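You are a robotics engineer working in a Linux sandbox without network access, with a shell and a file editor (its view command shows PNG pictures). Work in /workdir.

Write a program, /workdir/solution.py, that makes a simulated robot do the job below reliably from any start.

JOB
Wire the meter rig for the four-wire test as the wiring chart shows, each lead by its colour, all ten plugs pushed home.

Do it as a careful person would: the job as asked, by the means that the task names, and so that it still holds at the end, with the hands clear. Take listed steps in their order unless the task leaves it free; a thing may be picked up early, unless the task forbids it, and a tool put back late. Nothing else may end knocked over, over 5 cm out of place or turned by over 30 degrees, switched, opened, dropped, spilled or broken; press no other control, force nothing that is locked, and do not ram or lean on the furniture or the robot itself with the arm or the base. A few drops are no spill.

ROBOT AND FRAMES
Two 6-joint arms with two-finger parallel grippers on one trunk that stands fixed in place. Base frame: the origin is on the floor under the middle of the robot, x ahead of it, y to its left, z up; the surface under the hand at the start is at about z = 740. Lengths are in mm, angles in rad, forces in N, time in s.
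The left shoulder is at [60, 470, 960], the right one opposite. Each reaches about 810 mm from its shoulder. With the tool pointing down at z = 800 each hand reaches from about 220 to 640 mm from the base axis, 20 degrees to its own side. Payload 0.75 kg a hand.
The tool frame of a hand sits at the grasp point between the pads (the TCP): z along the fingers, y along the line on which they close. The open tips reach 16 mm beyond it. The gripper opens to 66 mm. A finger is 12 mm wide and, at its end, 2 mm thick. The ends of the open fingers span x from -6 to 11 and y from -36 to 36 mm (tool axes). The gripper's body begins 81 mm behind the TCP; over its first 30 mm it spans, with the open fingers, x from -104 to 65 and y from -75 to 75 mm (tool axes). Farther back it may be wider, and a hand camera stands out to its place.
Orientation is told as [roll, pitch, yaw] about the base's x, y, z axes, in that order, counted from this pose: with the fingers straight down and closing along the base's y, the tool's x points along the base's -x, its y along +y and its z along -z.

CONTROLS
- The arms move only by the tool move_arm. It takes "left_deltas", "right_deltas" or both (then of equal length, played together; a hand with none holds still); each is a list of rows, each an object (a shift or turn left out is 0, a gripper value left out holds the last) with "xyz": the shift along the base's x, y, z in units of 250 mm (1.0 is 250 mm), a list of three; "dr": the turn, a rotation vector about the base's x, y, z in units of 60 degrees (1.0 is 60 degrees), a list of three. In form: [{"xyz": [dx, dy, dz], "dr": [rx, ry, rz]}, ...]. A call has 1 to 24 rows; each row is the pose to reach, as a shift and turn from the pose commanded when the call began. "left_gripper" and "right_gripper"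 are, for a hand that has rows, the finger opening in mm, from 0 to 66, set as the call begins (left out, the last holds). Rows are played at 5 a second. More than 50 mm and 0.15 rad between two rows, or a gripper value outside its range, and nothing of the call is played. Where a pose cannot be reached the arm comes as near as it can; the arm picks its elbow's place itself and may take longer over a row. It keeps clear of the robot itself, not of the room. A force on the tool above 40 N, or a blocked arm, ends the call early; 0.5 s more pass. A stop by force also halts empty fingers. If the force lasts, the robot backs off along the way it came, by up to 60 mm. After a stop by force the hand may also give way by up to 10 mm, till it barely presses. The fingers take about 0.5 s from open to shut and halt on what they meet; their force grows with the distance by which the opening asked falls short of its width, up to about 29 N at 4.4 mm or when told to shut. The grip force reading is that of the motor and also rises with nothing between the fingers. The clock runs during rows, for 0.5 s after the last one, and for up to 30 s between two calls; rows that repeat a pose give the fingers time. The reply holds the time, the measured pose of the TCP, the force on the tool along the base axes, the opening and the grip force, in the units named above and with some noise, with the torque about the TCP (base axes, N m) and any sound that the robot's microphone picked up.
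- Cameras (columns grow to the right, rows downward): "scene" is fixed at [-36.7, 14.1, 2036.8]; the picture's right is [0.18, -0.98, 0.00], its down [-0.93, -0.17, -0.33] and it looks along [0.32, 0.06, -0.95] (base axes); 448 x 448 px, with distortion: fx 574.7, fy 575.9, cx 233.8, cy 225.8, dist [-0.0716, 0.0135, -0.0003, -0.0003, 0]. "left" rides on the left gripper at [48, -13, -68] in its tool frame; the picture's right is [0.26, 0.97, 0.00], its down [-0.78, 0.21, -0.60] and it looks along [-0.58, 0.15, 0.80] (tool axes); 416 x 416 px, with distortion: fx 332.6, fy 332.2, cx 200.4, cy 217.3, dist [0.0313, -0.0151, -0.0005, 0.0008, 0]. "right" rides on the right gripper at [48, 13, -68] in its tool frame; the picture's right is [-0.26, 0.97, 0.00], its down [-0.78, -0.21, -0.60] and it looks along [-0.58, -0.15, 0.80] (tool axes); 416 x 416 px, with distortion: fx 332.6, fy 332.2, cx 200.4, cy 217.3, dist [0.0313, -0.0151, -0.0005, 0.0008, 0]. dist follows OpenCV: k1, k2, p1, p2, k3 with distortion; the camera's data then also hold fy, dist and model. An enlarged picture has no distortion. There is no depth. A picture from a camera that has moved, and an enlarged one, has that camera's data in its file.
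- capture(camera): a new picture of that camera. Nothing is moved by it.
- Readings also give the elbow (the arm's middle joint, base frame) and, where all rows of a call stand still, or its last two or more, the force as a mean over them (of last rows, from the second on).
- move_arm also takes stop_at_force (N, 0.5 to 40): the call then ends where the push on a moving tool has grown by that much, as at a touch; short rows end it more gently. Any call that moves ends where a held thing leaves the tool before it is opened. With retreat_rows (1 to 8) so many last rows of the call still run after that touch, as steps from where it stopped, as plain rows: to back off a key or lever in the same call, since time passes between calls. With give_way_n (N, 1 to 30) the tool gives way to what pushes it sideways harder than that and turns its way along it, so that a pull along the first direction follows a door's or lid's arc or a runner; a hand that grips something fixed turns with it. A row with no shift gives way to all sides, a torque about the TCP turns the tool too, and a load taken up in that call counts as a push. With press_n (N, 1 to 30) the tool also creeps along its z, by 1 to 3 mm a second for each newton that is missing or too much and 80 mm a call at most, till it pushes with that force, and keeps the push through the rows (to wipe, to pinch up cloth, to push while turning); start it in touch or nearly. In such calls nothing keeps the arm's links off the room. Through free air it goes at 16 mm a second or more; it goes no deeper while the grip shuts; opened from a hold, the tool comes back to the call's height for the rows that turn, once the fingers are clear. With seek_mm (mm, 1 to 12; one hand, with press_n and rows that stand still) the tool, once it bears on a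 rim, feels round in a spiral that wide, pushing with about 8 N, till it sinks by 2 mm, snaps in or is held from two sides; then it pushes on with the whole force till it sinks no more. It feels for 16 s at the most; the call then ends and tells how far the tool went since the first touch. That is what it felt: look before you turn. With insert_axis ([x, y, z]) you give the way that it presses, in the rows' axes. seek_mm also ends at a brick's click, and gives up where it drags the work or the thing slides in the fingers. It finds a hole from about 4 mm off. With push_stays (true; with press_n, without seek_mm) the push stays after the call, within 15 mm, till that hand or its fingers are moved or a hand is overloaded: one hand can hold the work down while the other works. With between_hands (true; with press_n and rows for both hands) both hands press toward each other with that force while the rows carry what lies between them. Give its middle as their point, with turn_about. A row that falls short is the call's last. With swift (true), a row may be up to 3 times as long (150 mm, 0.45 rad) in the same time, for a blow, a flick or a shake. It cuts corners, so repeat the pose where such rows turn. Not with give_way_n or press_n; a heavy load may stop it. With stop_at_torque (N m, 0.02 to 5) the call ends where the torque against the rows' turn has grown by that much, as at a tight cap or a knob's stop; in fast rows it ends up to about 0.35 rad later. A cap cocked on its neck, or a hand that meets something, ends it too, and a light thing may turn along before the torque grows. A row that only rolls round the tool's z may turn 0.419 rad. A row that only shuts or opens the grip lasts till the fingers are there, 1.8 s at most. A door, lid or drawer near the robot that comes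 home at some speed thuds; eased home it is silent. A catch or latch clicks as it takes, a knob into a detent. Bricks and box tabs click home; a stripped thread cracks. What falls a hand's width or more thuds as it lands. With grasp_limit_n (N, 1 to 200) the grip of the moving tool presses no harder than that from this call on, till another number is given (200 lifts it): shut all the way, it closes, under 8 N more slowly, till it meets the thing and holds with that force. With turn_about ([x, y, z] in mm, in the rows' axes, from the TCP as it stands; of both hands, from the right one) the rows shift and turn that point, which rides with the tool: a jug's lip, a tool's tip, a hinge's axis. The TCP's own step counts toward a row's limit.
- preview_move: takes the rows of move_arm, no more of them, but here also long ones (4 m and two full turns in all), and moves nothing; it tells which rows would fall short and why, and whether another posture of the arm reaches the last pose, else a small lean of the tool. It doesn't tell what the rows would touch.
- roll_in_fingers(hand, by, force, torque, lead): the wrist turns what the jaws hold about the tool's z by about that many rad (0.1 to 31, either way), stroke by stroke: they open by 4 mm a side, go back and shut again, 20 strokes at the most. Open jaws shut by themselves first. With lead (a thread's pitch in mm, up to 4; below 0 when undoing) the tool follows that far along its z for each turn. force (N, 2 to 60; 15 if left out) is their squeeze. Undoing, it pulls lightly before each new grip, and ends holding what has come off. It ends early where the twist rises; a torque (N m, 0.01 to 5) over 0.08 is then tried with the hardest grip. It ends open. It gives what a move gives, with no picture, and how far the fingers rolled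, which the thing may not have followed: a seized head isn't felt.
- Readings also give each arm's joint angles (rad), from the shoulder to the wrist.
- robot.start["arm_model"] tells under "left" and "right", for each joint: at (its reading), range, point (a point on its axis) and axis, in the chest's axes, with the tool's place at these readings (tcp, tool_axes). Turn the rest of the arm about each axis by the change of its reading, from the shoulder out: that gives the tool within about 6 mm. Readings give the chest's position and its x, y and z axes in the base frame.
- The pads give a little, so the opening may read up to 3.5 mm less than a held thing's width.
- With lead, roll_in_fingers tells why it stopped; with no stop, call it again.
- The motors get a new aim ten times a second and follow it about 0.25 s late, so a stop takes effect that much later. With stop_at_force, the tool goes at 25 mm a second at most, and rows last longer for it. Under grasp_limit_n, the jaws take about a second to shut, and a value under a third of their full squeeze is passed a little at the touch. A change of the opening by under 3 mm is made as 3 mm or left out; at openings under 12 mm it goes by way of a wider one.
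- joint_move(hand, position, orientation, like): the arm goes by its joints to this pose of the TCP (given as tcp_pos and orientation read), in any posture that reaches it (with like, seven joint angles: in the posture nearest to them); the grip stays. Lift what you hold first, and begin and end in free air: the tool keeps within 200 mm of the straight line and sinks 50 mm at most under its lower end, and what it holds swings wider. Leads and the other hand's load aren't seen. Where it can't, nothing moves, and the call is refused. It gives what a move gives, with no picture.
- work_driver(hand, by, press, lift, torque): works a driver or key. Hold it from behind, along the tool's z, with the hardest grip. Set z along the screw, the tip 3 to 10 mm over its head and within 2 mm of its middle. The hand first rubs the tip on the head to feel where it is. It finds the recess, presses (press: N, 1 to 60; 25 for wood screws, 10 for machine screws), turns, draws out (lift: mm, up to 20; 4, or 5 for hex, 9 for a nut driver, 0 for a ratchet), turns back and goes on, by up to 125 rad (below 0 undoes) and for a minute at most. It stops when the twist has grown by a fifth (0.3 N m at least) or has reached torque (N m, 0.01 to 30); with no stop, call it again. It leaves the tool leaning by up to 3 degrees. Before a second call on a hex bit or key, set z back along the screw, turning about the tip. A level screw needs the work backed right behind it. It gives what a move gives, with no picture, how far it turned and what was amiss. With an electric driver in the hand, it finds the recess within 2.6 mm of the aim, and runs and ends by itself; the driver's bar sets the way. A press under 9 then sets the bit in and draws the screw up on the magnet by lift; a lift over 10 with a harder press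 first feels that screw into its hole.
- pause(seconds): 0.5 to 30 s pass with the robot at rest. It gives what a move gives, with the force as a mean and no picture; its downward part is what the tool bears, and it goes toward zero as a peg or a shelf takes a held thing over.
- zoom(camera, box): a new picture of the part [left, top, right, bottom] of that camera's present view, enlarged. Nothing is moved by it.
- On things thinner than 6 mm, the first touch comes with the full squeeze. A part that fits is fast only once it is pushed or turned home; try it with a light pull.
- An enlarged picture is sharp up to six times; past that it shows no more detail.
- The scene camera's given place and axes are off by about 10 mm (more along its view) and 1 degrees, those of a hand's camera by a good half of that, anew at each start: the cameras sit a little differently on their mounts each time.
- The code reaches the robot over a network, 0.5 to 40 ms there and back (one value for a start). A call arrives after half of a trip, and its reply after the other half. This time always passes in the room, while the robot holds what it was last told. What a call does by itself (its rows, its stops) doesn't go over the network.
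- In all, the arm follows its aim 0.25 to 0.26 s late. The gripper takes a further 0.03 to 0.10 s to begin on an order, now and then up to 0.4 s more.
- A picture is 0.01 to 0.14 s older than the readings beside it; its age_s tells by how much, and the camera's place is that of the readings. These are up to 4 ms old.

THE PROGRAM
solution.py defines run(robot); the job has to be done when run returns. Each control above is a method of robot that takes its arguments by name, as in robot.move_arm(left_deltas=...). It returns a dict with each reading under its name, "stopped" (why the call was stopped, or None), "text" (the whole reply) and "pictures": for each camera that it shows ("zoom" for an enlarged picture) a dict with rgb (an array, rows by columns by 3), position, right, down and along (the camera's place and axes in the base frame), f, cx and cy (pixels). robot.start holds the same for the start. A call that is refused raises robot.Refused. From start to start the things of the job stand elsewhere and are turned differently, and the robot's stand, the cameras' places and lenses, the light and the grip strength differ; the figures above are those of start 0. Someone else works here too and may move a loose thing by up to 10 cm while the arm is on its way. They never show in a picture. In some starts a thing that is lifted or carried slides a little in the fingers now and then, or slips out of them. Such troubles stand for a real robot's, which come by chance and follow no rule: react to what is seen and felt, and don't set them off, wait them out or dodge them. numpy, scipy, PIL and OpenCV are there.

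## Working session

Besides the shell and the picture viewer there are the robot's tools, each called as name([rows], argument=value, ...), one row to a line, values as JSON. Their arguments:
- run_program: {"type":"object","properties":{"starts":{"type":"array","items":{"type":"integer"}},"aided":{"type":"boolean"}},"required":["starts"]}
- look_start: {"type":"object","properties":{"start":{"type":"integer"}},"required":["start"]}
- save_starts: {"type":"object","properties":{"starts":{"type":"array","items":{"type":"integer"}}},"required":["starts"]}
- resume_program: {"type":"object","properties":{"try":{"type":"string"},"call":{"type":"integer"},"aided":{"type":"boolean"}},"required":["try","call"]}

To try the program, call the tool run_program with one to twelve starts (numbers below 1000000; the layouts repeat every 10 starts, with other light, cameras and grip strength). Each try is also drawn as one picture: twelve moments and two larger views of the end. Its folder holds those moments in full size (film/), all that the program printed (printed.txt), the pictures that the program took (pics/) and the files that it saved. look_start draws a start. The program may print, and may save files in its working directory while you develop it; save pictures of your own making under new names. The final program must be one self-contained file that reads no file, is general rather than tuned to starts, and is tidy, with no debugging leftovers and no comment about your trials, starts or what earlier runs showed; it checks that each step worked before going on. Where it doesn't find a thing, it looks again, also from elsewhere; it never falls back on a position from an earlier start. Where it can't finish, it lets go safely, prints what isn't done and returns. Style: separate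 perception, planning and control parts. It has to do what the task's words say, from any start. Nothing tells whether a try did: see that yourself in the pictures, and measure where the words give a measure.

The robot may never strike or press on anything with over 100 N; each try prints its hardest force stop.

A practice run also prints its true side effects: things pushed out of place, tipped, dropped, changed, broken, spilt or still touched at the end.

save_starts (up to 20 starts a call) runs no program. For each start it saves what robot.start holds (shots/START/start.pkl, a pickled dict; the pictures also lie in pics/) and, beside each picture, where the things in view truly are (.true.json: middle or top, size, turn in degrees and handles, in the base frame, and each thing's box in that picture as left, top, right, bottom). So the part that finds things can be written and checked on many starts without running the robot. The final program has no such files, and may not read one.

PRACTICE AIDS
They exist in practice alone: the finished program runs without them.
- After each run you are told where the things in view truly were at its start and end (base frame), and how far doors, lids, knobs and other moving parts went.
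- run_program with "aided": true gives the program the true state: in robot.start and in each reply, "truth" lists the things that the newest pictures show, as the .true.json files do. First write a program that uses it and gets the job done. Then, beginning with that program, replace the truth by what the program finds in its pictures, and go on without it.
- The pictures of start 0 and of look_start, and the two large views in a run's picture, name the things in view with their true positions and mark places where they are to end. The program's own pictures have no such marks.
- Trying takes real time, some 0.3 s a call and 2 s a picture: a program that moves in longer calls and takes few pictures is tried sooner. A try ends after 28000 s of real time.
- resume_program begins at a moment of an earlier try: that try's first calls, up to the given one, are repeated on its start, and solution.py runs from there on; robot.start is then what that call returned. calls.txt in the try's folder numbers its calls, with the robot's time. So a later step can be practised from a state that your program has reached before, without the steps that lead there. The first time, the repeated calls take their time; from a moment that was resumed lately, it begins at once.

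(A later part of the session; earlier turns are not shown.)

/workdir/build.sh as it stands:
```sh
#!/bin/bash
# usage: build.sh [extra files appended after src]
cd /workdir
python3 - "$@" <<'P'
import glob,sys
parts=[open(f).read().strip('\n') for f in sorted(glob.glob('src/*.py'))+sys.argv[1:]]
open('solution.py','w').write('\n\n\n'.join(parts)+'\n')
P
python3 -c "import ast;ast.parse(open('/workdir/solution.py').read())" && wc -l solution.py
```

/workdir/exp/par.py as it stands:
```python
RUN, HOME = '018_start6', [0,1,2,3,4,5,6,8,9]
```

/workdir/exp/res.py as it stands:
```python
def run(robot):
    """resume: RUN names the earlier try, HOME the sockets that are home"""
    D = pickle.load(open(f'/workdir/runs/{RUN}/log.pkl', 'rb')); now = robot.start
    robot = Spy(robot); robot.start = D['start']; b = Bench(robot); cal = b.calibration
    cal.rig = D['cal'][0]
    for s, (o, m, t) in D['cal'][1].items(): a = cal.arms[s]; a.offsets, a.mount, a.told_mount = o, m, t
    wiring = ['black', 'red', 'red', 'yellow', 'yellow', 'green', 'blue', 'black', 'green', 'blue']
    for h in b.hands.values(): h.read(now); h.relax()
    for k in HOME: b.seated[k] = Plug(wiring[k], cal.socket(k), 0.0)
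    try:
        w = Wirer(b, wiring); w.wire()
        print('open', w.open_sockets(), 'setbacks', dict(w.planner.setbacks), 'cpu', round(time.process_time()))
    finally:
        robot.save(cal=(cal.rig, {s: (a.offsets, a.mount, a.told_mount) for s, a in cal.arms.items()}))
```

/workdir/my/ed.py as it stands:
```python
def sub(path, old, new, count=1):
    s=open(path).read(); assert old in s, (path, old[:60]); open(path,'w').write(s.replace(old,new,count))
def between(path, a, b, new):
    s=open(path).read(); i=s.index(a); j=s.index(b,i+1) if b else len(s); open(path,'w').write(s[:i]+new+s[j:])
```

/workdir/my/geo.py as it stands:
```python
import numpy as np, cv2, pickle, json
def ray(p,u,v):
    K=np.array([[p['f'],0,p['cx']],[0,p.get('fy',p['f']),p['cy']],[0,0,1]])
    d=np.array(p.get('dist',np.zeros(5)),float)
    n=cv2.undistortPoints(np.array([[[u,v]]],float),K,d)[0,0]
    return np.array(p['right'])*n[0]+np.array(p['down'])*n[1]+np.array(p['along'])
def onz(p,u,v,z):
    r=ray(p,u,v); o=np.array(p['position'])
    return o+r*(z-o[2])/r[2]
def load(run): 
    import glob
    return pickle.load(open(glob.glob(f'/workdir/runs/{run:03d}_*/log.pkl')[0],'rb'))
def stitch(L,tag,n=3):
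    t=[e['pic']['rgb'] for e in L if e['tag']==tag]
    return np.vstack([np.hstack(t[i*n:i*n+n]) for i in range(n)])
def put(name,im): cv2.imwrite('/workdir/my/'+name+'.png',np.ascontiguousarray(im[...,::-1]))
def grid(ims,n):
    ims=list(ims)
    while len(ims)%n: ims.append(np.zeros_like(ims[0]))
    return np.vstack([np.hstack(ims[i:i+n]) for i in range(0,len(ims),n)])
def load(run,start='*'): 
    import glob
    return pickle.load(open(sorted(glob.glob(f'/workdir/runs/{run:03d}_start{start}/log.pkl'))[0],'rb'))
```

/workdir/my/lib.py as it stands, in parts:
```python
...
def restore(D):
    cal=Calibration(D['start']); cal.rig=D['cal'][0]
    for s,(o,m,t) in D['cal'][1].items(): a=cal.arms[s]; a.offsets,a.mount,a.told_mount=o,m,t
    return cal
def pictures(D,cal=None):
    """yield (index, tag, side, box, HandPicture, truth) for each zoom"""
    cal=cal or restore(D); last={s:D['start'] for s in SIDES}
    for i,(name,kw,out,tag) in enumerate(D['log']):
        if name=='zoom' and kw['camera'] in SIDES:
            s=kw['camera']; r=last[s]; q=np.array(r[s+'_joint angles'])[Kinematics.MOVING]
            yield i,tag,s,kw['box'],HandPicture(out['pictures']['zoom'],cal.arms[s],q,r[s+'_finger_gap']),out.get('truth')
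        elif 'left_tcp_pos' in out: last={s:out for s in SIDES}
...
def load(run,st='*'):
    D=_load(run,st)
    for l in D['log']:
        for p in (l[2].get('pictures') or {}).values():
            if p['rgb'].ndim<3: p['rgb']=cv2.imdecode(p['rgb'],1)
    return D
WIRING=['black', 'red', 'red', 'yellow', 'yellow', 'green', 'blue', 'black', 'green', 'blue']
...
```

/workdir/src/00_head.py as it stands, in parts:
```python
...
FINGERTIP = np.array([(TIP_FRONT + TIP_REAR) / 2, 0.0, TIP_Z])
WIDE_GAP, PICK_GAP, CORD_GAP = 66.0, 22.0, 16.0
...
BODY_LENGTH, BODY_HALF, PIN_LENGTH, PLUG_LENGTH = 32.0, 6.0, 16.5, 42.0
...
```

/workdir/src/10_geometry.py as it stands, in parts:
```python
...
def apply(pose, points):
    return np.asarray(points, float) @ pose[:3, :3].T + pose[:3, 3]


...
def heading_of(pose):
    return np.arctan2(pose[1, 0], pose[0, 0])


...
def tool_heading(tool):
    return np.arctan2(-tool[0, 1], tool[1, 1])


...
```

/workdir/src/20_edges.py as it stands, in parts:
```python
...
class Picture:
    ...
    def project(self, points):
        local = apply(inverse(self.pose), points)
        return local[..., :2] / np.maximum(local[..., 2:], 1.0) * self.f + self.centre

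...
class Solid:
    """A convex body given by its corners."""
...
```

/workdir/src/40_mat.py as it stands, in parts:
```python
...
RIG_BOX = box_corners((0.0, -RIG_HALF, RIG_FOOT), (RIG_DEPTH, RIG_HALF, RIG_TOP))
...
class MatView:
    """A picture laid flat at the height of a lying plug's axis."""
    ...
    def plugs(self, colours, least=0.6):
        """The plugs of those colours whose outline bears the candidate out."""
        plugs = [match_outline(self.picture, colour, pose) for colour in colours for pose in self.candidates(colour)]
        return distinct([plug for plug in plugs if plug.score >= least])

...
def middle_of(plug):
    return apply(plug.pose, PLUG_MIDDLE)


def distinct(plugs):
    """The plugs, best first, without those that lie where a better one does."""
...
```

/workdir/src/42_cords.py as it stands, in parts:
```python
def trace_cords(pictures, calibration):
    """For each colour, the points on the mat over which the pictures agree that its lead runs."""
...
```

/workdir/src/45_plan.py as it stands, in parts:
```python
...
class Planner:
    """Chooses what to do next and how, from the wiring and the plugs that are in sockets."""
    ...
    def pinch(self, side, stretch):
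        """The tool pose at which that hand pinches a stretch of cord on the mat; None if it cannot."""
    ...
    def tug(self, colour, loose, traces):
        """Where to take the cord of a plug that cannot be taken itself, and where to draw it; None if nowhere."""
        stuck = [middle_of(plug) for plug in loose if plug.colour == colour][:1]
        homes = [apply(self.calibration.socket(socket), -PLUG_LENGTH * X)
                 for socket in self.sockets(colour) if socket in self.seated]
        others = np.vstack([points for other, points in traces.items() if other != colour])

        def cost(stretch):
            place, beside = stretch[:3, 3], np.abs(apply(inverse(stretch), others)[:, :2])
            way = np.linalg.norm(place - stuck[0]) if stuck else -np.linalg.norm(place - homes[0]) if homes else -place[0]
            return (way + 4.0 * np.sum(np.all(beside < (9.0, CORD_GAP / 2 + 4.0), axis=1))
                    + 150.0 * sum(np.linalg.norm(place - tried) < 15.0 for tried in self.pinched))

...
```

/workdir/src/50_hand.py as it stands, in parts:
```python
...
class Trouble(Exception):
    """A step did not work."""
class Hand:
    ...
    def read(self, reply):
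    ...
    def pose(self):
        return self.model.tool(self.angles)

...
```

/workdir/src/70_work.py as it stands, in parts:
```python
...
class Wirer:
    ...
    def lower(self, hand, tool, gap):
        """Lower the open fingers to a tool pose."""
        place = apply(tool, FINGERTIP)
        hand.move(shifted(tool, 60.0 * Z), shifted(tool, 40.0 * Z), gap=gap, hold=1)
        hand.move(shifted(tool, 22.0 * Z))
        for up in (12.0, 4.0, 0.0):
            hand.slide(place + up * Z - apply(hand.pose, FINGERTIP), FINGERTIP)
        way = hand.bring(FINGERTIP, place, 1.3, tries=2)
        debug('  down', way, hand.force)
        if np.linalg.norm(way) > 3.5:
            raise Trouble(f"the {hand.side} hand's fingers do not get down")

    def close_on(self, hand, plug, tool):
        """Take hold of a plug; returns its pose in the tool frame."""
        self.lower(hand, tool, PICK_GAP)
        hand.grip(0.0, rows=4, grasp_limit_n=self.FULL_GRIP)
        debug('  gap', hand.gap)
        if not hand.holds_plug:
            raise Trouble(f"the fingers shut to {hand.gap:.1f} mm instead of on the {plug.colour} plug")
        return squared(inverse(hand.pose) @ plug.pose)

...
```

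```bash
cd /workdir && cat src/40_mat.py src/42_cords.py src/43_chart.py; cat my/t_tug.py; cat exp/spy.py
```

```text
# ======================================================================
# Perception: the plugs and cords on the mat
# ======================================================================

Plug = namedtuple("Plug", "colour pose score")
LEAD_HUE = {"red": 35.0, "yellow": 83.0, "green": 166.0, "blue": 248.0}
PLUG_MIDDLE = np.array([-BODY_LENGTH / 2, 0.0, 0.0])
WORK_LOW, WORK_HIGH = (205.0, -420.0), (680.0, 560.0)
PLUG_TIP = np.array([PIN_LENGTH, 0.0, 0.0])


def box_corners(low, high):
    return np.stack(np.meshgrid(*zip(low, high)), axis=-1).reshape(-1, 3).astype(float)


PLUG_BOX = box_corners((-PLUG_LENGTH - 8.0, -11.0, -8.0), (PIN_LENGTH + 6.0, 11.0, 8.0))
RIG_BOX = box_corners((0.0, -RIG_HALF, RIG_FOOT), (RIG_DEPTH, RIG_HALF, RIG_TOP))


def ramp(values, low, high):
    return np.clip((values - low) / (high - low), 0.0, 1.0)


def lead_shares(colours, ground):
    """How far each pixel has the colour of each lead, judged against a neutral ground."""
    red, green, blue = np.moveaxis(np.log((colours + 5.0) / (ground + 5.0)), -1, 0)
    tint = (red - green) / np.sqrt(2.0) + 1j * (red + green - 2.0 * blue) / np.sqrt(6.0)
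    shares = {colour: ramp(np.abs(tint), 0.1, 0.4) * ramp(np.abs(np.angle(tint / np.exp(1j * np.radians(hue)))), 0.5, 0.3)
              for colour, hue in LEAD_HUE.items()}
    shares["black"] = ramp(np.abs(tint), 0.25, 0.12) * ramp((red + green + blue) / 3.0, -0.2, -0.5)
    return shares


def plug_template(heading, cell):
    """Weights about a plug's middle: for its colour on body, relief and cord, against it round them."""
    x, y = np.mgrid[-30:31, -30:31] * cell
    ahead = x * np.cos(heading) + y * np.sin(heading) + PLUG_MIDDLE[0]
    aside = np.abs(y * np.cos(heading) - x * np.sin(heading))
    zones = ((-31, -1, 0, 5, 1.0), (-42, -33, 0, 3, 0.3), (-56, -44, 0, 2, 0.15),
             (-40, 0, 10, 15, -0.9), (-52, -40, 7, 12, -0.2), (5, 16, 0, 7, -0.45))
    template = np.zeros(x.shape, np.float32)
    for back, front, inner, outer, weight in zones:
        zone = (ahead >= back) & (ahead <= front) & (aside >= inner) & (aside <= outer)
        template += zone * weight / zone.sum()
    return template


class MatView:
    """A picture laid flat at the height of a lying plug's axis."""

    CELL = 1.5
    HEADINGS = np.radians(np.arange(-180.0, 180.0, 10.0))

    def __init__(self, picture, calibration, solids, low=WORK_LOW, high=WORK_HIGH):
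        corners = picture.on_level(box_corners((0, 0, 0), (PICTURE_SIZE, PICTURE_SIZE, 0))[:, :2], TABLE_Z)
        low = np.maximum(low, corners.min(0)[:2])
        high = np.maximum(np.minimum(high, corners.max(0)[:2]), low + 10.0)
        x, y = np.mgrid[low[0]:high[0]:self.CELL, low[1]:high[1]:self.CELL]
        self.picture = picture
        self.points = np.stack([x, y, calibration.mat_z(x, y) + BODY_HALF], axis=-1)
        self.shown = picture.shows(self.points, 1.5)
        for solid in solids:
            self.shown[self.shown] = ~solid.crossed(picture.pose[:3, 3], self.points[self.shown], 2.5)
        scale = picture.f / (picture.pose[2, 3] - self.points[0, 0, 2])
        colours = picture.sample(picture.project(self.points), max(0.6, 0.4 * scale))
        if self.shown.any():
            colours[~self.shown] = np.median(colours[self.shown], axis=0)
        ground = cv2.medianBlur(colours.astype(np.uint8), 35).astype(np.float32)
        self.shares = {colour: (share * self.shown).astype(np.float32)
                       for colour, share in lead_shares(colours, ground).items()}
        self.covered = np.max(list(self.shares.values()), axis=0)

    def candidates(self, colour, least=0.6):
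        """Poses at which a plug of that colour seems to lie, the likeliest first."""
        share = self.shares[colour]
        cores = cv2.blur(share, (7, 7)) > 0.5
        if not cores.any():
            return []
        window = tuple(slice(max(0, index.min() - 35), index.max() + 36) for index in np.nonzero(cores))
        scores = np.array([cv2.filter2D(share[window], -1, plug_template(heading, self.CELL),
                                        borderType=cv2.BORDER_CONSTANT) for heading in self.HEADINGS])
        best, points, poses = scores.max(0), self.points[window], []
        while best.max() > least and len(poses) < 4:
            cell = np.unravel_index(np.argmax(best), best.shape)
            pose = along(flat_pose(*points[cell], self.HEADINGS[np.argmax(scores[:, cell[0], cell[1]])]), -PLUG_MIDDLE[0])
            poses.append(pose)
            best[np.all(np.abs(apply(inverse(pose), points) - PLUG_MIDDLE) < (26.0, 9.0, 9.0), axis=-1)] = 0.0
        return poses

    def plugs(self, colours, least=0.6):
        """The plugs of those colours whose outline bears the candidate out."""
        plugs = [match_outline(self.picture, colour, pose) for colour in colours for pose in self.candidates(colour)]
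        return distinct([plug for plug in plugs if plug.score >= least])

    def clutter(self, points):
        """How far a plug or a cord lies in the line of sight to each point, from 0 to 1."""
        first = self.points[0, 0]
        cells = (self.picture.on_level(self.picture.project(points), first[2]) - first) / self.CELL
        return cv2.remap(self.covered, cells[..., 1::-1].astype(np.float32), None, cv2.INTER_LINEAR)


def turned_round(pose):
    """A plug's pose with its two ends changed over."""
    return along(pose, -BODY_LENGTH) @ flat_pose(0.0, 0.0, 0.0, np.pi)


def middle_of(plug):
    return apply(plug.pose, PLUG_MIDDLE)


def distinct(plugs):
    """The plugs, best first, without those that lie where a better one does."""
    kept = []
    for plug in sorted(plugs, key=lambda plug: -plug.score):
        if not any(np.all(np.abs(apply(inverse(other.pose), middle_of(plug)) - PLUG_MIDDLE) < (30.0, 10.0, 20.0))
                   for other in kept):
            kept.append(plug)
    return kept


OUTLINE_STEPS = np.array([flat_pose(x, y, 0.0, heading) @ pose_of(position=-PLUG_MIDDLE)
                          for x in np.arange(-13.5, 14.0, 1.5) for y in np.arange(-4.2, 4.3, 1.2)
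                          for heading in np.radians(np.arange(-12.0, 13.0, 4.0))])


def outline_scores(picture, colour, poses, seated=False):
    """How well the picture shows a plug's outline at each of some nearly equal poses, up to 1."""
    eye = apply(inverse(poses[len(poses) // 2]), picture.pose[:3, 3])
    edges = pick_edges(plug_edges(colour, seated)(eye), slice(None, None, 3))
    blur = max(0.6, 0.5 * picture.f / np.linalg.norm(eye))
    inside, outside = (picture.sample(picture.project((edges.points + depth * edges.outward)
                                                      @ poses[:, :3, :3].transpose(0, 2, 1) + poses[:, None, :3, 3]), blur)
                       for depth in (-1.2, 1.2))
    steps = (inside - outside) @ LEAD_CONTRAST[colour]
    steps = np.where(edges.points[:, 0] > 0.1, ((inside - outside) @ PIN_CONTRAST - steps) / 20.0,
                     steps / max(20.0, 0.5 * np.percentile(steps, 90)))
    shown = picture.shows(apply(poses[len(poses) // 2], edges.points), 3.0)
    return np.where(shown, np.tanh(steps), 0.2).mean(1)


def match_outline(picture, colour, guess):
    """The plug near the guess, either way round, whose outline the picture shows best."""
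    plugs = []
    for pose in (guess, turned_round(guess)):
        poses = pose @ pose_of(position=PLUG_MIDDLE) @ OUTLINE_STEPS
        scores = outline_scores(picture, colour, poses)
        plugs.append(Plug(colour, poses[np.argmax(scores)], scores.max()))
    return max(plugs, key=lambda plug: plug.score)


def about_middle(rotvec, shift=(0.0, 0.0, 0.0)):
    """A turn about a plug's middle and a shift, in its own frame."""
    return pose_of(turn(rotvec), PLUG_MIDDLE + shift) @ pose_of(position=-PLUG_MIDDLE)


def unrolled(pose):
    return pose_of(turn(heading_of(pose) * Z) @ turn(-np.arcsin(pose[2, 0]) * Y), pose[:3, 3])


def fit_lying_plug(pictures, plug):
    """A plug's exact pose from two pictures, also where cords prop it up; None if they do not agree.

    The plug is given as the last picture shows it if it lies flat.
    """
    sight = pictures[-1].pose[:3, 3] - middle_of(plug)
    guesses = np.array([shifted(plug.pose @ about_middle(pitch * Y, slip * X), up * sight / sight[2])
                        for up in np.arange(0.0, 34.0, 2.0) for pitch in (-0.4, -0.2, 0.0, 0.2, 0.4) for slip in (-3, 0, 3)])
    scores = sum(outline_scores(picture, plug.colour, guesses) for picture in pictures)
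    views, best = [(picture, plug_edges(plug.colour)) for picture in pictures], None
    for guess in (plug.pose, *guesses[np.argsort(-scores)[:4]]):
        fit = fit_edges(views, guess, (3.0, 3.0, 2.0, 0.2, 0.1, 0.1), (4.0, 2.5, 1.5, 1.0, 0.6, 0.4))
        if best is None or fit.found > best.found:
            best = fit
        if best.share >= 0.85:
            break
    debug('  lying', best.found, round(best.share, 2), round(plug.score, 2), pose_step(inverse(plug.pose) @ best.pose) * DEG)
    if best.found < 160 or best.share < 0.5:
        return None
    sunk = max(0.0, middle_of(plug)[2] - apply(best.pose, PLUG_MIDDLE)[2])
    return plug._replace(pose=shifted(unrolled(best.pose), sunk * sight / sight[2]))


def unrolled_in_hand(held):
    """A plug's pose in the tool frame, turned about its axis till its sides face the fingers."""
    axis = held[:3, 0]
    across = unit(Y - axis[1] * axis) * -np.sign(axis[0])
    return pose_of(np.transpose([axis, across, np.cross(axis, across)]), held[:3, 3])


def squared(held):
    """A plug's pose in the tool frame once the fingers have centred it."""
    centred = held * np.array([[1.0], [0.0], [1.0], [1.0]])
    centred[:3, 0] = unit(centred[:3, 0])
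    return unrolled_in_hand(centred)


def fit_held_plug(picture, colour, held, gap):
    """A held plug's pose in the tool frame, allowing for a slip; None if it is not seen there."""
    held, best = squared(held), None
    rolls, roll_spread = ((0.0,), 0.08) if gap < 11.5 else ((np.pi / 4, 0.35, -0.35, 0.0), 0.25)
    slips = sorted(product((0, -5, 5, -10, 10), (0.0, -0.25, 0.25)), key=lambda slip: abs(slip[0]) + 24 * abs(slip[1]))
    for (slip, tilt), roll in product(slips, rolls):
        guess = picture.tool @ held @ about_middle(tilt * Y, slip * X) @ pose_of(turn(roll * X))
        fit = fit_edges([(picture, plug_edges(colour))], guess, (3.0, 0.6 if roll else 0.4, 3.0, roll_spread, 0.15, 0.03),
                        (4.0, 2.0, 1.0, 0.6, 0.4), margin=0.8)
        moved = np.linalg.norm(apply(fit.pose, PLUG_MIDDLE) - apply(picture.tool @ held, PLUG_MIDDLE))
        if fit.found >= 40 and fit.share >= 0.5 + 0.025 * min(moved, 9.0):
            best = fit if best is None or fit.found * fit.share > best.found * best.share else best
        if best and best.share >= 0.8 and best.found >= 80 and roll == rolls[-1]:
            break
    debug('  held', best and (best.found, round(best.share, 2), pose_step(inverse(picture.tool @ held) @ best.pose) * DEG), gap)
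    return unrolled_in_hand(inverse(picture.tool) @ best.pose) if best else None


SEATED_STEPS = np.array([along(pose_of(turn((0.0, sag, swing)), (0.0, aside, -0.4)), -out) @ pose_of(turn(roll * X))
                         for out in np.arange(-1.0, 13.0) for aside in (-0.7, 0.0, 0.7) for roll in (-0.5, 0.0, 0.5)
                         for sag in (-0.04, 0.0, 0.04) for swing in (-0.08, -0.04, -0.02, 0.0, 0.02, 0.04, 0.08)])


def fit_seated_plug(picture, colour, seat):
    """The plug that sticks in a socket, given its pose when home; None if there is none."""
    poses = seat @ SEATED_STEPS
    scores = outline_scores(picture, colour, poses, seated=True)
    likeliest = poses[np.argmax(scores)]
    fit = fit_edges([(picture, plug_edges(colour, seated=True))], likeliest, (3.0, 0.7, 0.4, 0.2, 0.02, 0.02),
                    (3.0, 2.0, 1.2, 0.7, 0.5))
    pose = fit.pose if fit.share >= 0.6 else likeliest
    debug('  seated', colour, round(scores.max(), 2), pose_step(inverse(seat) @ pose) * DEG, round(fit.share, 2))
    return Plug(colour, pose, scores.max()) if scores.max() >= 0.42 else None
def trace_cords(pictures, calibration):
    """For each colour, the points on the mat over which the pictures agree that its lead runs."""
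    x, y, up = np.mgrid[WORK_LOW[0]:WORK_HIGH[0] - 80.0:2.0, WORK_LOW[1]:WORK_HIGH[1]:2.0, CORD_RADIUS:40.0:3.0]
    points = np.stack([x, y, calibration.mat_z(x, y) + up], axis=-1)
    votes, counts = {colour: 0.0 for colour in LEAD_CONTRAST}, 0.0
    for picture in pictures:
        pixels, clear = picture.project(points).astype(np.float32).reshape(len(x), -1, 2), picture.clear_map()
        colours = cv2.GaussianBlur(picture.rgb, (0, 0), 0.8)
        ground = cv2.medianBlur(colours.astype(np.uint8), 31).astype(np.float32)
        counts += cv2.remap(clear, pixels, None, cv2.INTER_NEAREST)
        for colour, share in lead_shares(colours, ground).items():
            widened = cv2.dilate((share * clear).astype(np.float32), np.ones((3, 3)))
            votes[colour] += cv2.remap(widened, pixels, None, cv2.INTER_LINEAR)
    lowest = points[:, :, 0]
    free = box_distance(apply(inverse(calibration.rig), lowest), RIG_BOX.min(0), RIG_BOX.max(0)) > 8.0
    return {colour: lowest[free & (vote > 0.55 * counts + 0.9).reshape(x.shape).any(-1)] for colour, vote in votes.items()}


def cord_stretches(points):
    """Short and straight stretches of a traced cord, as poses with x along it."""
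    stretches = []
    for centre in points[np.unique(np.floor(points[:, :2] / 7.0), axis=0, return_index=True)[1]]:
        near = points[np.linalg.norm(points - centre, axis=1) < 14.0]
        if len(near) >= 12:
            spreads, axes = np.linalg.eigh(np.cov(near[:, :2].T))
            if spreads[0] < 3.0 ** 2 and spreads[1] > 6.0 ** 2:
                stretches.append(flat_pose(*near.mean(0), np.arctan(axes[1, 1] / (axes[0, 1] + 1e-9))))
    return stretches
# ======================================================================
# Perception: the wiring chart
# ======================================================================

CHART_BEHIND = 235.0


def strokes_along(colours, shown):
    """Where a line of samples, a millimetre apart, crosses the strokes of leads, and their colours."""
    shares = lead_shares(colours, median_filter(colours, (61, 1)))
    strokes = []
    for colour, share in shares.items():
        edges = np.flatnonzero(np.diff(np.r_[False, (share > 0.5) & shown, False]))
        strokes += [((first + last) / 2, colour) for first, last in edges.reshape(-1, 2) if 3 <= last - first <= 14]
    return sorted(strokes)


def wiring_in(strokes):
    """The colours of ten strokes that are spaced like the sockets and hold each lead twice; None if there are none."""
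    for first in range(len(strokes) - len(SOCKET_Y) + 1):
        places, colours = zip(*strokes[first:first + len(SOCKET_Y)])
        if set(Counter(colours).values()) == {2}:
            misses = np.polyval(np.polyfit(SOCKET_Y, places, 2), SOCKET_Y) - places
            if np.abs(misses).max() < 0.012 * np.ptp(places):
                return colours
    return None


def read_chart(picture, rig):
    """The colour that the chart behind the rig shows for each socket; None if the picture does not tell."""
    aside, votes = np.arange(450.0, -450.0, -1.0), Counter()
    for slope in np.arange(-0.09, 0.1, 0.03):
        up = np.arange(40.0, 240.0, 3.0)[:, None] + slope * aside
        points = apply(rig, np.stack(np.broadcast_arrays(CHART_BEHIND, aside, up), axis=-1))
        lines = zip(picture.sample(picture.project(points), 0.6), picture.shows(points, 2.0))
        votes.update(filter(None, (wiring_in(strokes_along(*line)) for line in lines)))
    debug('chart', votes.most_common(3))
    return next((wiring for wiring, count in votes.items() if count >= 3 and count > 0.8 * votes.total()), None)
exec(open('my/lib.py').read())
for run,st in ((18,2),(18,6)):
    D=load(run,st); cal=restore(D); A=list(pictures(D,cal)); P=[x for x in A if x[1]=='search'][-8:]; S=[x for x in A if x[1]=='survey' and x[0]<P[0][0]][-8:]
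    tr=trace_cords([x[4] for x in P+S],cal); seated={k:1 for k in range(10) if k!=7}
    T=[t for t in P[1][5] if t['name']=='black plug' and t['centre'][2]<760][0]
    for loose in ([Plug('black',flat_pose(*T['centre'],0)@pose_of(position=-PLUG_MIDDLE),1)],[]):
        pl=Planner(cal,WIRING,seated)
        for k in range(2):
            t=time.time(); g=pl.tug('black',loose,tr); print(st,len(loose),g.side,apply(g.pinch,FINGERTIP).round(1),np.degrees(tool_heading(g.pinch)).round(),g.pinch[:3,2].round(2),apply(g.goal,FINGERTIP).round(),round(time.time()-t,1))
import pickle, time
np.set_printoptions(precision=2, suppress=True, linewidth=200)
DEG = np.array([1, 1, 1, 57.3, 57.3, 57.3])
SPY = []
class Spy:
    """records every call (dev only)"""
    def __init__(s, robot):
        s.r = robot; s.start = robot.start; s.Refused = robot.Refused; s.log = []; s.tag = ''; SPY.append(s); s.out = open('dbg.txt', 'w')
    def __getattr__(s, name):
        def call(**kw):
            out = getattr(s.r, name)(**kw)
            keep = {k: v for k, v in out.items() if k != 'text'}
            if 'pictures' in keep and keep['pictures']:
                keep['pictures'] = {c: dict(p, rgb=cv2.imencode('.jpg', p['rgb'], [cv2.IMWRITE_JPEG_QUALITY, 97, cv2.IMWRITE_JPEG_SAMPLING_FACTOR, cv2.IMWRITE_JPEG_SAMPLING_FACTOR_444])[1]) for c, p in keep['pictures'].items()}
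            s.log.append((name, kw, keep, s.tag))
            return out
        return call
    def save(s, **extra):
        pickle.dump(dict(start=s.start, log=s.log, **extra), open('log.pkl', 'wb')); s.out.close()
def debug(*a):
    if SPY: print(f'[{len(SPY[0].log)}]', *a, file=SPY[0].out, flush=True)
def debug_tag(t):
    if SPY: SPY[0].tag = t
def debug_count(): return len(SPY[0].log)
def debug_set(hand, reply): hand.reply = reply
def debug_truth(hand):
    T = [t for t in hand.reply.get('truth') or [] if t['name'].endswith('plug')]
    if not T: return ''
    t = min(T, key=lambda t: np.linalg.norm(t['centre'] - hand.pose[:3, 3]))
    return f"T{t['centre'][0]:.0f},{t['centre'][1]:.0f},{t['centre'][2]:.0f} p{90 - t['tilt']} w{t['yaw'] % 180 - 90:.0f}"
```

```bash
cd /workdir && python3 - <<'P'
exec(open('my/ed.py').read())
sub('src/45_plan.py', '''        stuck = [middle_of(plug) for plug in loose if plug.colour == colour][:1]
''', '''        stuck = [apply(plug.pose, -(PLUG_LENGTH + 15.0) * X) for plug in loose if plug.colour == colour][:1]
''')
sub('src/45_plan.py', '''            way = np.linalg.norm(place - stuck[0]) if stuck else -np.linalg.norm(place - homes[0]) if homes else -place[0]
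            return (way + 4.0 * np.sum(np.all(beside < (9.0, CORD_GAP / 2 + 4.0), axis=1))
''', '''            return (sum(np.linalg.norm(place - end) for end in stuck) - 0.6 * sum(np.linalg.norm(place - end) for end in homes)
                    + 4.0 * np.sum(np.all(beside < (9.0, CORD_GAP / 2 + 4.0), axis=1)) - 0.1 * place[0]
''')
P
cat > my/t_tug.py <<'P'
exec(open('my/lib.py').read())
for run,st in ((18,2),(18,6)):
    D=load(run,st); cal=restore(D); A=list(pictures(D,cal)); P=[x for x in A if x[1]=='search'][-8:]; S=[x for x in A if x[1]=='survey' and x[0]<P[0][0]][-8:]
    tr=trace_cords([x[4] for x in P+S],cal); seated={k:1 for k in range(10) if k!=7}
    T=[t for t in P[1][5] if t['name']=='black plug' and t['centre'][2]<760][0]
    found=distinct([p for x in P+S for p in MatView(x[4],cal,[Solid(apply(cal.rig,RIG_BOX))]).plugs(['black']) if np.linalg.norm(middle_of(p)[:2]-T['centre'][:2])<25])
    print(T['centre'],[(middle_of(p).round(),np.degrees(heading_of(p.pose)).round(),round(p.score,2)) for p in found])
    for loose in (found[:1],[]):
        pl=Planner(cal,WIRING,seated)
        for k in range(3):
            t=time.time(); g=pl.tug('black',loose,tr); print(st,len(loose),g.side,apply(g.pinch,FINGERTIP).round(1),np.degrees(tool_heading(g.pinch)).round(),g.pinch[:3,2].round(2),apply(g.goal,FINGERTIP).round(),round(time.time()-t,1))
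P
python3 my/t_tug.py
```

```text
[492.0, -4.0, 750.0] []
2 0 left [376.2  28.6 740.5] -66.0 [ 0.  0. -1.] [300. 179. 740.] 0.0
2 0 left [410.3   0.3 740.6] -14.0 [-0.05 -0.2  -0.98] [300. 150. 741.] 0.0
2 0 left [366.3  54.9 740.5] -69.0 [ 0.  0. -1.] [300. 205. 740.] 0.0
2 0 left [376.2  28.6 740.5] -66.0 [ 0.  0. -1.] [300. 179. 740.] 0.0
2 0 left [410.3   0.3 740.6] -14.0 [-0.05 -0.2  -0.98] [300. 150. 741.] 0.0
2 0 left [366.3  54.9 740.5] -69.0 [ 0.  0. -1.] [300. 205. 740.] 0.0
[439.0, 153.0, 747.0] [(array([439., 148., 747.]), np.float64(90.0), np.float64(0.72))]
6 1 left [433.5  95.  741.3] -89.0 [ 0.21  0.   -0.98] [300. -55. 741.] 0.3
6 1 left [385.4  36.9 741.2] -5.0 [ 0.  0. -1.] [300.  37. 741.] 0.3
6 1 left [384.9 134.8 741.3] 77.0 [ 0.  0. -1.] [300. 285. 741.] 0.5
6 0 left [385.4  36.9 741.2] -5.0 [ 0.  0. -1.] [300. 187. 741.] 0.0
6 0 left [433.1  89.8 741.3] 84.0 [ 0.21 -0.02 -0.98] [300. 240. 741.] 0.6
6 0 left [410.7  44.  741.8] 35.0 [ 0.33 -0.01 -0.94] [330. 194. 742.] 0.1
```

```bash
cd /workdir && ./build.sh exp/spy.py exp/par.py exp/res.py
```

```text
2062 solution.py
```

resume_program(try="018_start6", call=931, aided=true)

```text
start 6: the program ran to its end; ended at 969 s after 129 calls; force stops 0; side effects: none; picture: runs/021_start6/film.png
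truly, at the start (base frame, mm): black patch lead middle [296.0, 127.0, 742.0]; black plug middle [398.0, 199.0, 746.0], turned -69.0 degrees; black plug middle [420.0, 140.0, 746.0], turned -69.0 degrees; red patch lead middle [257.0, -133.0, 742.0]; red plug middle [354.0, -53.0, 746.0], turned -65.0 degrees; red plug middle [380.0, -111.0, 746.0], turned -65.0 degrees; yellow patch lead middle [321.0, -291.0, 742.0]; yellow plug middle [401.0, -194.0, 746.0], turned -54.0 degrees; yellow plug middle [438.0, -246.0, 746.0], turned -54.0 degrees; green patch lead middle [259.0, 314.0, 742.0]; green plug middle [384.0, 330.0, 746.0], turned -98.0 degrees; green plug middle [375.0, 266.0, 746.0], turned -98.0 degrees; blue patch lead middle [270.0, 76.0, 744.0]; blue plug middle [394.0, 98.0, 746.0], turned -94.0 degrees; blue plug middle [388.0, 35.0, 746.0], turned -95.0 degrees
truly, at the end (base frame, mm): black patch lead middle [388.0, 92.0, 772.0]; black plug middle [452.0, 265.0, 774.0], turned -89.0 degrees; black plug middle [452.0, -59.0, 774.0], turned -91.0 degrees; red patch lead middle [366.0, 140.0, 765.0]; red plug middle [452.0, 225.0, 774.0], turned -90.0 degrees; red plug middle [451.0, 163.0, 774.0], turned -90.0 degrees; yellow patch lead middle [344.0, 93.0, 757.0]; yellow plug middle [452.0, 123.0, 774.0], turned -90.0 degrees; yellow plug middle [452.0, 61.0, 774.0], turned -89.0 degrees; green patch lead middle [375.0, 2.0, 770.0]; green plug middle [452.0, 21.0, 774.0], turned -90.0 degrees; green plug middle [452.0, -121.0, 774.0], turned -90.0 degrees; blue patch lead middle [336.0, -84.0, 758.0]; blue plug middle [452.0, -19.0, 774.0], turned -90.0 degrees; blue plug middle [452.0, -161.0, 774.0], turned -90.0 degrees
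open [] setbacks {} cpu 15
```

```bash
cd /workdir && cut -c1-170 runs/021_start6/dbg.txt | grep -v -E 'enter|push ' | head -60
```

```text
[8] loose
[26] loose bla(439,148,90;0.75)
[28]   seated black 0.17 [ 1.    0.08 -0.36  0.   -2.29  4.58] 0.02
[30]   seated black 0.15 [-5.    0.2  -0.4  28.65 -0.57 -2.24] 0.05
[32]   seated black 0.09 [ 1.    0.78 -0.44 -0.    2.29  4.58] 0.0
[33] STEP tug black left [431.  90.] [297. -60.]
[41]   down [-1.57  0.8  -2.86] [ 3.4 -4.8 15.8]
[42]   gap 3.0
[44]   gap 3.0
[56] loose bla(353,27,52;0.69)
[56] STEP take_step black [353.  27.] (7, 'right', 'right', ())
[60]   lying 199 0.4 0.61 [ 1.51 -0.22 -1.15 -0.35 15.13 -4.58]
[62]   lying 485 0.95 0.75 [-0.52 -1.2  -0.12 18.19  9.49 -8.32]
[62]   grasp [22.  0.] -25.0 False [365.54  41.53 747.05  -4.56   9.96  49.1 ]
[68]   down [ 0.05 -0.09 -0.09] [ -8.6 -14.5   2.9]
[69]   gap 11.1
[71]   held (136, 0.8, array([-5.16,  1.11,  0.35, 15.04, -9.99,  3.01])) 11.1
[73]   held (153, 0.89, array([-0.05,  1.12, -0.43, 13.89,  1.46,  1.47])) 11.1
[101]   pushed N 15.7 [-25.  -12.8   4.1] 28.4 snap bend 1.37 sways 1 None
[106]   seated black 0.86 [  0.51   0.3   -1.02 -28.53  -0.86  -0.42] 0.89
[109]   seated black 0.68 [  0.96  -0.19  -0.22 -19.99  -2.73   0.64] 0.91
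[111]   seated red 0.92 [ 0.5  -0.3  -0.48 -0.09  1.55  0.2 ] 0.99
[113]   seated red 0.93 [-0.84 -0.21 -0.63 -4.88  0.78 -0.35] 1.0
[115]   seated yellow 0.93 [ 0.56 -0.03 -0.61 -2.17  1.12 -0.18] 1.0
[117]   seated yellow 0.95 [  0.87  -0.01  -0.42 -13.    -0.52   0.64] 1.0
[119]   seated green 0.96 [  0.62  -0.35  -0.24 -20.02  -0.47  -0.06] 1.0
[122]   seated blue 0.92 [ 0.07  0.23 -0.5   2.47  1.76  0.15] 0.96
[124]   seated green 0.93 [-0.26  0.28 -0.5   5.52  1.75 -0.48] 0.98
[126]   seated black 0.83 [  1.16   0.33  -0.82 -50.16  -2.99  -1.67] 1.0
[128]   seated blue 0.96 [  0.03   0.16  -0.68 -27.12   1.18   0.32] 0.99
```

View /workdir/runs/021_start6/film.png

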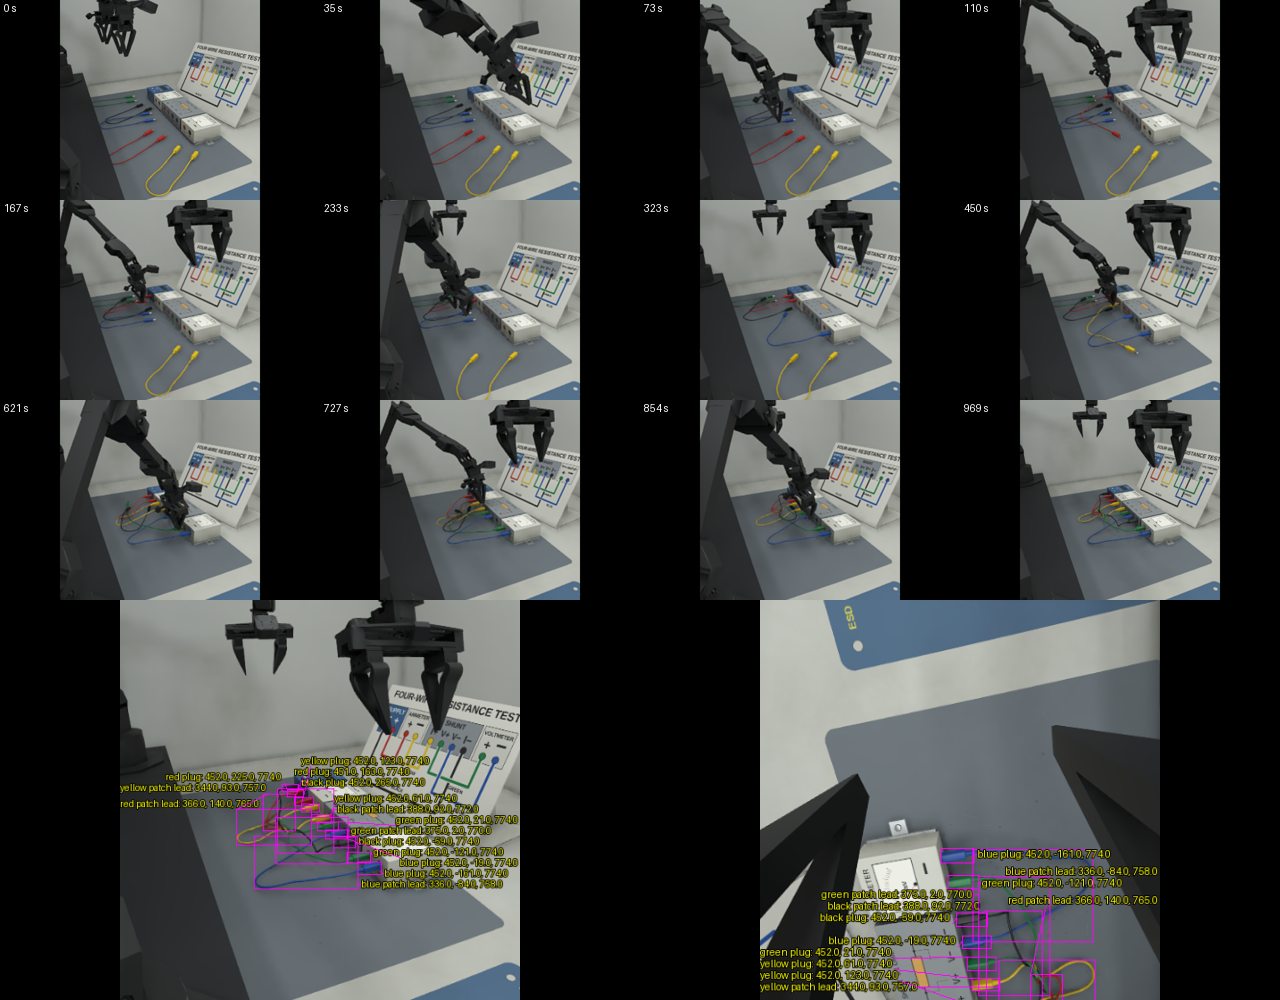

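```bash
cd /workdir && python3 - <<'P'
exec(open('my/ed.py').read())
sub('src/70_work.py', '''        """Lower the open fingers to a tool pose."""''', '''        """Lower the open fingers to a tool pose; returns whether they got there."""''')
sub('src/70_work.py', '''        if np.linalg.norm(way) > 3.5:
            raise Trouble(f"the {hand.side} hand's fingers do not get down")
''', '''        return np.linalg.norm(way) <= 3.5
''')
sub('src/70_work.py', '''        self.lower(hand, tool, PICK_GAP)
''', '''        if not self.lower(hand, tool, PICK_GAP):
            raise Trouble(f"the fingers do not get down to the {plug.colour} plug")
''')
P
echo "RUN, HOME = '018_start2', [0,1,2,3,4,5,6,8,9]" > exp/par.py; ./build.sh exp/spy.py exp/par.py exp/res.py
```

```text
2062 solution.py
```

resume_program(try="018_start2", call=1033, aided=true)

```text
start 2: the program ran to its end; ended at 1252 s after 246 calls; force stops 3, the hardest at 40 N; side effects: none; picture: runs/022_start2/film.png
truly, at the start (base frame, mm): black patch lead middle [312.0, 97.0, 743.0]; black plug middle [408.0, 177.0, 746.0], turned -62.0 degrees; black plug middle [436.0, 120.0, 746.0], turned -71.0 degrees; red patch lead middle [280.0, -133.0, 742.0]; red plug middle [377.0, -53.0, 746.0], turned -66.0 degrees; red plug middle [404.0, -112.0, 746.0], turned -66.0 degrees; yellow patch lead middle [362.0, -91.0, 747.0]; yellow plug middle [486.0, -104.0, 746.0], turned -113.0 degrees; yellow plug middle [461.0, -163.0, 746.0], turned -113.0 degrees; green patch lead middle [337.0, 279.0, 742.0]; green plug middle [451.0, 331.0, 746.0], turned -80.0 degrees; green plug middle [462.0, 268.0, 746.0], turned -80.0 degrees; blue patch lead middle [296.0, 20.0, 743.0]; blue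 plug middle [414.0, 56.0, 746.0], turned -87.0 degrees; blue plug middle [420.0, -7.0, 746.0], turned -90.0 degrees
truly, at the end (base frame, mm): black patch lead middle [427.0, 104.0, 757.0]; black plug middle [501.0, 265.0, 774.0], turned -89.0 degrees; black plug middle [502.0, -59.0, 774.0], turned -89.0 degrees; red patch lead middle [399.0, 196.0, 759.0]; red plug middle [502.0, 225.0, 774.0], turned -83.0 degrees; red plug middle [502.0, 163.0, 774.0], turned -90.0 degrees; yellow patch lead middle [404.0, 114.0, 767.0]; yellow plug middle [502.0, 123.0, 774.0], turned 91.0 degrees; yellow plug middle [502.0, 61.0, 774.0], turned -90.0 degrees; green patch lead middle [392.0, -30.0, 756.0]; green plug middle [502.0, 21.0, 774.0], turned -90.0 degrees; green plug middle [502.0, -121.0, 774.0], turned -90.0 degrees; blue patch lead middle [391.0, -72.0, 756.0]; blue plug middle [501.0, -19.0, 774.0], turned -91.0 degrees; blue plug middle [502.0, -161.0, 774.0], turned -90.0 degrees; red thumb nut middle [300.0, -560.0, 747.0], turned -90.0 degrees
open [] setbacks {} cpu 32
```

```bash
cd /workdir && cut -c1-170 runs/022_start2/dbg.txt | grep -v -E 'enter|push |seated' | head -90
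```

```text
[8] loose
[26] loose bla(480,-2,-2;0.62)
[33] STEP tug black left [417.   2.] [304. 152.]
[41]   down [-1.45  1.29 -2.87] [ 14.3 -16.    2.5]
[42]   gap 1.0
[44] TROUBLE the left arm was stopped: stopped in row 2 (left hand): the force on the tool passed its limit at 40 N (the readings are from after the stop); the commanded 
[56] loose
[74] loose
[81] STEP tug black left [451.   4.] [300. 154.]
[89]   down [ 1.21  1.83 -1.58] [ 3.4 -7.6 16.7]
[90]   gap 14.6
[91] TROUBLE the left arm was stopped: stopped in row 8 (left hand): the force on the tool passed its limit at 40 N (the readings are from after the stop); the commanded 
[103] loose
[121] loose
[128] STEP tug black left [377.  49.] [302. 199.]
[134]   down [-0.09 -0.43 -0.74] [-8.7 13.3  4.3]
[135]   gap 2.4
[137]   gap 2.4
[149] loose bla(350,77,-60;0.86)
[149] STEP take_step black [350.  77.] (None, 'left', 'right', ())
[153]   lying 487 0.89 0.9 [-0.44 -0.79  1.25  1.09  0.7  -1.85]
[153]   grasp [15.  0.] -19.0 False [357.57  64.4  747.7    0.39   0.64 -61.85]
[158]   down [ 0.17  0.65 -0.17] [ 0.5 -0.6  4.3]
[159]   gap 10.9
[161]   held (136, 0.79, array([-0.4 ,  0.35, -0.41,  3.67,  0.22,  0.93])) 10.9
[161]   lay [409.   -48.   746.56   0.     0.   -35.  ]
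[176] loose bla(397,-43,-40;0.88)
[176] STEP take_step black [397. -43.] (7, 'right', 'right', ())
[180]   lying 441 0.82 0.88 [-1.36 -0.15  0.63 13.92  3.11 -1.91]
[180]   grasp [15.  0.] -19.0 False [408.66 -50.54 747.17   1.2    3.16 -41.51]
[185]   down [-0.15  0.35 -0.79] [ -8.4 -13.4   3. ]
[186]   gap 10.9
[188]   held (130, 0.9, array([-0.45, -0.12, -0.45, -0.03, -3.6 ,  0.73])) 10.9
[190]   held (124, 0.86, array([-0.01, -0.33, -0.38, -1.13,  0.59,  0.25])) 10.9
[218]   pushed N 14.6 [-24.9 -12.2   0.3] 27.7 snap bend 1.4 sways 2 None
```

```bash
cd /workdir && cat my/show.py | head -40; python3 - <<'P'
exec(open('my/lib.py').read())
D=load(22,2)
for i in list(range(36,50))+list(range(84,96)):
    n,kw,o,tag=D['log'][i]
    if n=='move_arm': print(i,n,len(kw.get('left_deltas',[])),np.round(o['left_tcp_pos']),np.round(o['left_ft_force']),o['left_finger_gap'],o['left_finger_force'],(o['stopped'] or '')[:300], o.get('heard'))
    else: print(i,n)
P
```

```text
# usage: show.py run start idx...   (indices of zoom calls, 0-based; a-b = all zooms in range)
exec(open('my/lib.py').read())
D=load(int(sys.argv[1]),int(sys.argv[2])); cal=restore(D); want=set()
for a in sys.argv[3:]:
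    lo,_,hi=a.partition('-'); want|=set(range(int(lo),int(hi or lo)+1))
ims=[]
for i,tag,s,box,p,tr in pictures(D,cal):
    if i in want:
        im=np.ascontiguousarray(np.clip(255*(p.rgb/255.)**0.8,0,255).astype(np.uint8)[::-1,::-1]); im=cv2.resize(im,(312,312),interpolation=cv2.INTER_AREA)
        cv2.putText(im,f'{i} {s[0]}',(4,14),0,0.5,(255,255,0),1); ims.append(im)
put('show',grid(ims[:15],min(5,len(ims))))
36 move_arm 1 [421.  -2. 769.] [-12.  14.   4.] 16.0 0.1  None
37 move_arm 1 [422.  -2. 761.] [-13.  15.   4.] 16.0 0.0  None
38 move_arm 1 [424.  -2. 760.] [  9. -12.   5.] 16.0 0.1  None
39 move_arm 1 [424.  -2. 760.] [ 12. -13.   5.] 16.0 0.0  None
40 move_arm 1 [424.  -2. 760.] [ 14. -16.   2.] 15.6 0.0  None
41 move_arm 8 [424.   1. 758.] [ 4. -4.  2.] 1.0 26.6  None
42 move_arm 8 [428.  12. 805.] [ 12. -10. -18.] 1.0 26.7  None
43 move_arm 18 [431.  17. 802.] [-7.  8. -4.] 1.0 26.9 stopped in row 2 (left hand): the force on the tool passed its limit at 40 N (the readings are from after the stop); the commanded pose is now the measured one None
44 move_arm 3 [427.  14. 802.] [ 1. -2.  0.] 21.8 0.1  None
45 move_arm 2 [426.  17. 811.] [-1.  0. -6.] 21.8 0.0  None
46 move_arm 4 [427.  16. 863.] [ 1. -2. -7.] 21.8 0.2  None
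47 move_arm 16 [ 414.  322. 1074.] [15. -8.  5.] 66.0 0.1  None
48 zoom
49 zoom
84 move_arm 2 [456.  -0. 774.] [-1.  1.  7.] 25.2 3.4  None
85 move_arm 2 [457.  -1. 770.] [ 0. -1. 13.] 20.4 4.6  None
86 move_arm 2 [453.  -0. 759.] [ 2. -6. 17.] 18.0 3.6  None
87 move_arm 1 [453.   0. 759.] [ 2. -7. 18.] 18.0 3.3  None
88 move_arm 1 [453.   0. 759.] [ 3. -8. 17.] 17.7 3.4  None
89 move_arm 8 [453.   2. 758.] [-4.  2. 18.] 14.6 5.2  None
90 move_arm 8 [449.   8. 782.] [-2.  4. -5.] 5.8 8.8 stopped in row 8 (left hand): the force on the tool passed its limit at 40 N (the readings are from after the stop); the commanded pose is now the measured one None
91 move_arm 3 [449.   8. 782.] [  7. -10.   0.] 21.8 0.1  None
92 move_arm 2 [444.  10. 790.] [ 15. -21.  -7.] 21.8 0.2  None
93 move_arm 4 [445.   9. 844.] [ 2. -2. -8.] 21.8 0.1  None
94 move_arm 17 [ 413.  322. 1073.] [13. -7.  3.] 66.0 0.0  None
95 zoom
```

```bash
cd /workdir && python3 - <<'P'
exec(open('my/lib.py').read())
D=load(22,2); cal=restore(D); A=list(pictures(D,cal))
ims=[]
def mark(p,pts,scale):
    im=np.ascontiguousarray(np.clip(255*(p.rgb/255.)**0.7,0,255).astype(np.uint8))
    im=cv2.resize(im,None,fx=scale,fy=scale,interpolation=cv2.INTER_CUBIC)
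    for q in pts:
        u=p.project(np.array([q],float))[0]*scale; cv2.circle(im,(int(u[0]),int(u[1])),9,(255,0,255),1)
    return im[::-1,::-1]
for i,tag,s,box,p,tr in A:
    if tag=='search' and i<80: print(i,s,p.pose[:3,3].round(),p.rgb.shape)
S={i:p for i,tag,s,box,p,tr in A}
for i,q in ((9,(417,2,741)),(18,(417,2,741)),(57,(451,4,741)),(66,(451,4,741))):
    p=S[i]; im=mark(p,[q],3); u=(p.project(np.array([q],float))[0]*3); u=np.array(im.shape[1::-1])-u
    x0=int(np.clip(u[0]-300,0,im.shape[1]-600)); y0=int(np.clip(u[1]-250,0,im.shape[0]-500)); ims.append(im[y0:y0+500,x0:x0+600])
put('show',grid(ims,2))
P
```

```text
9 left [ 352.   63. 1010.] (416, 416, 3)
11 left [ 275.  105. 1035.] (416, 416, 3)
13 left [ 302.  323. 1060.] (416, 416, 3)
15 left [ 407.  303. 1027.] (416, 416, 3)
18 right [ 362.  -63. 1021.] (416, 416, 3)
20 right [ 262.  -98. 1038.] (416, 416, 3)
22 right [ 289. -317. 1057.] (416, 416, 3)
24 right [ 400. -304. 1025.] (416, 416, 3)
27 right [412. -66. 893.] (416, 416, 3)
29 right [378. -99. 889.] (416, 416, 3)
31 right [414. -50. 906.] (416, 416, 3)
57 left [ 354.   65. 1008.] (416, 416, 3)
59 left [ 274.  105. 1035.] (416, 416, 3)
61 left [ 304.  323. 1061.] (416, 416, 3)
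63 left [ 406.  302. 1027.] (416, 416, 3)
66 right [ 362.  -63. 1013.] (416, 416, 3)
68 right [ 263.  -96. 1037.] (416, 416, 3)
70 right [ 290. -318. 1055.] (416, 416, 3)
72 right [ 400. -304. 1026.] (416, 416, 3)
75 right [412. -67. 892.] (416, 416, 3)
77 right [377. -98. 889.] (416, 416, 3)
79 right [414. -52. 906.] (416, 416, 3)
```

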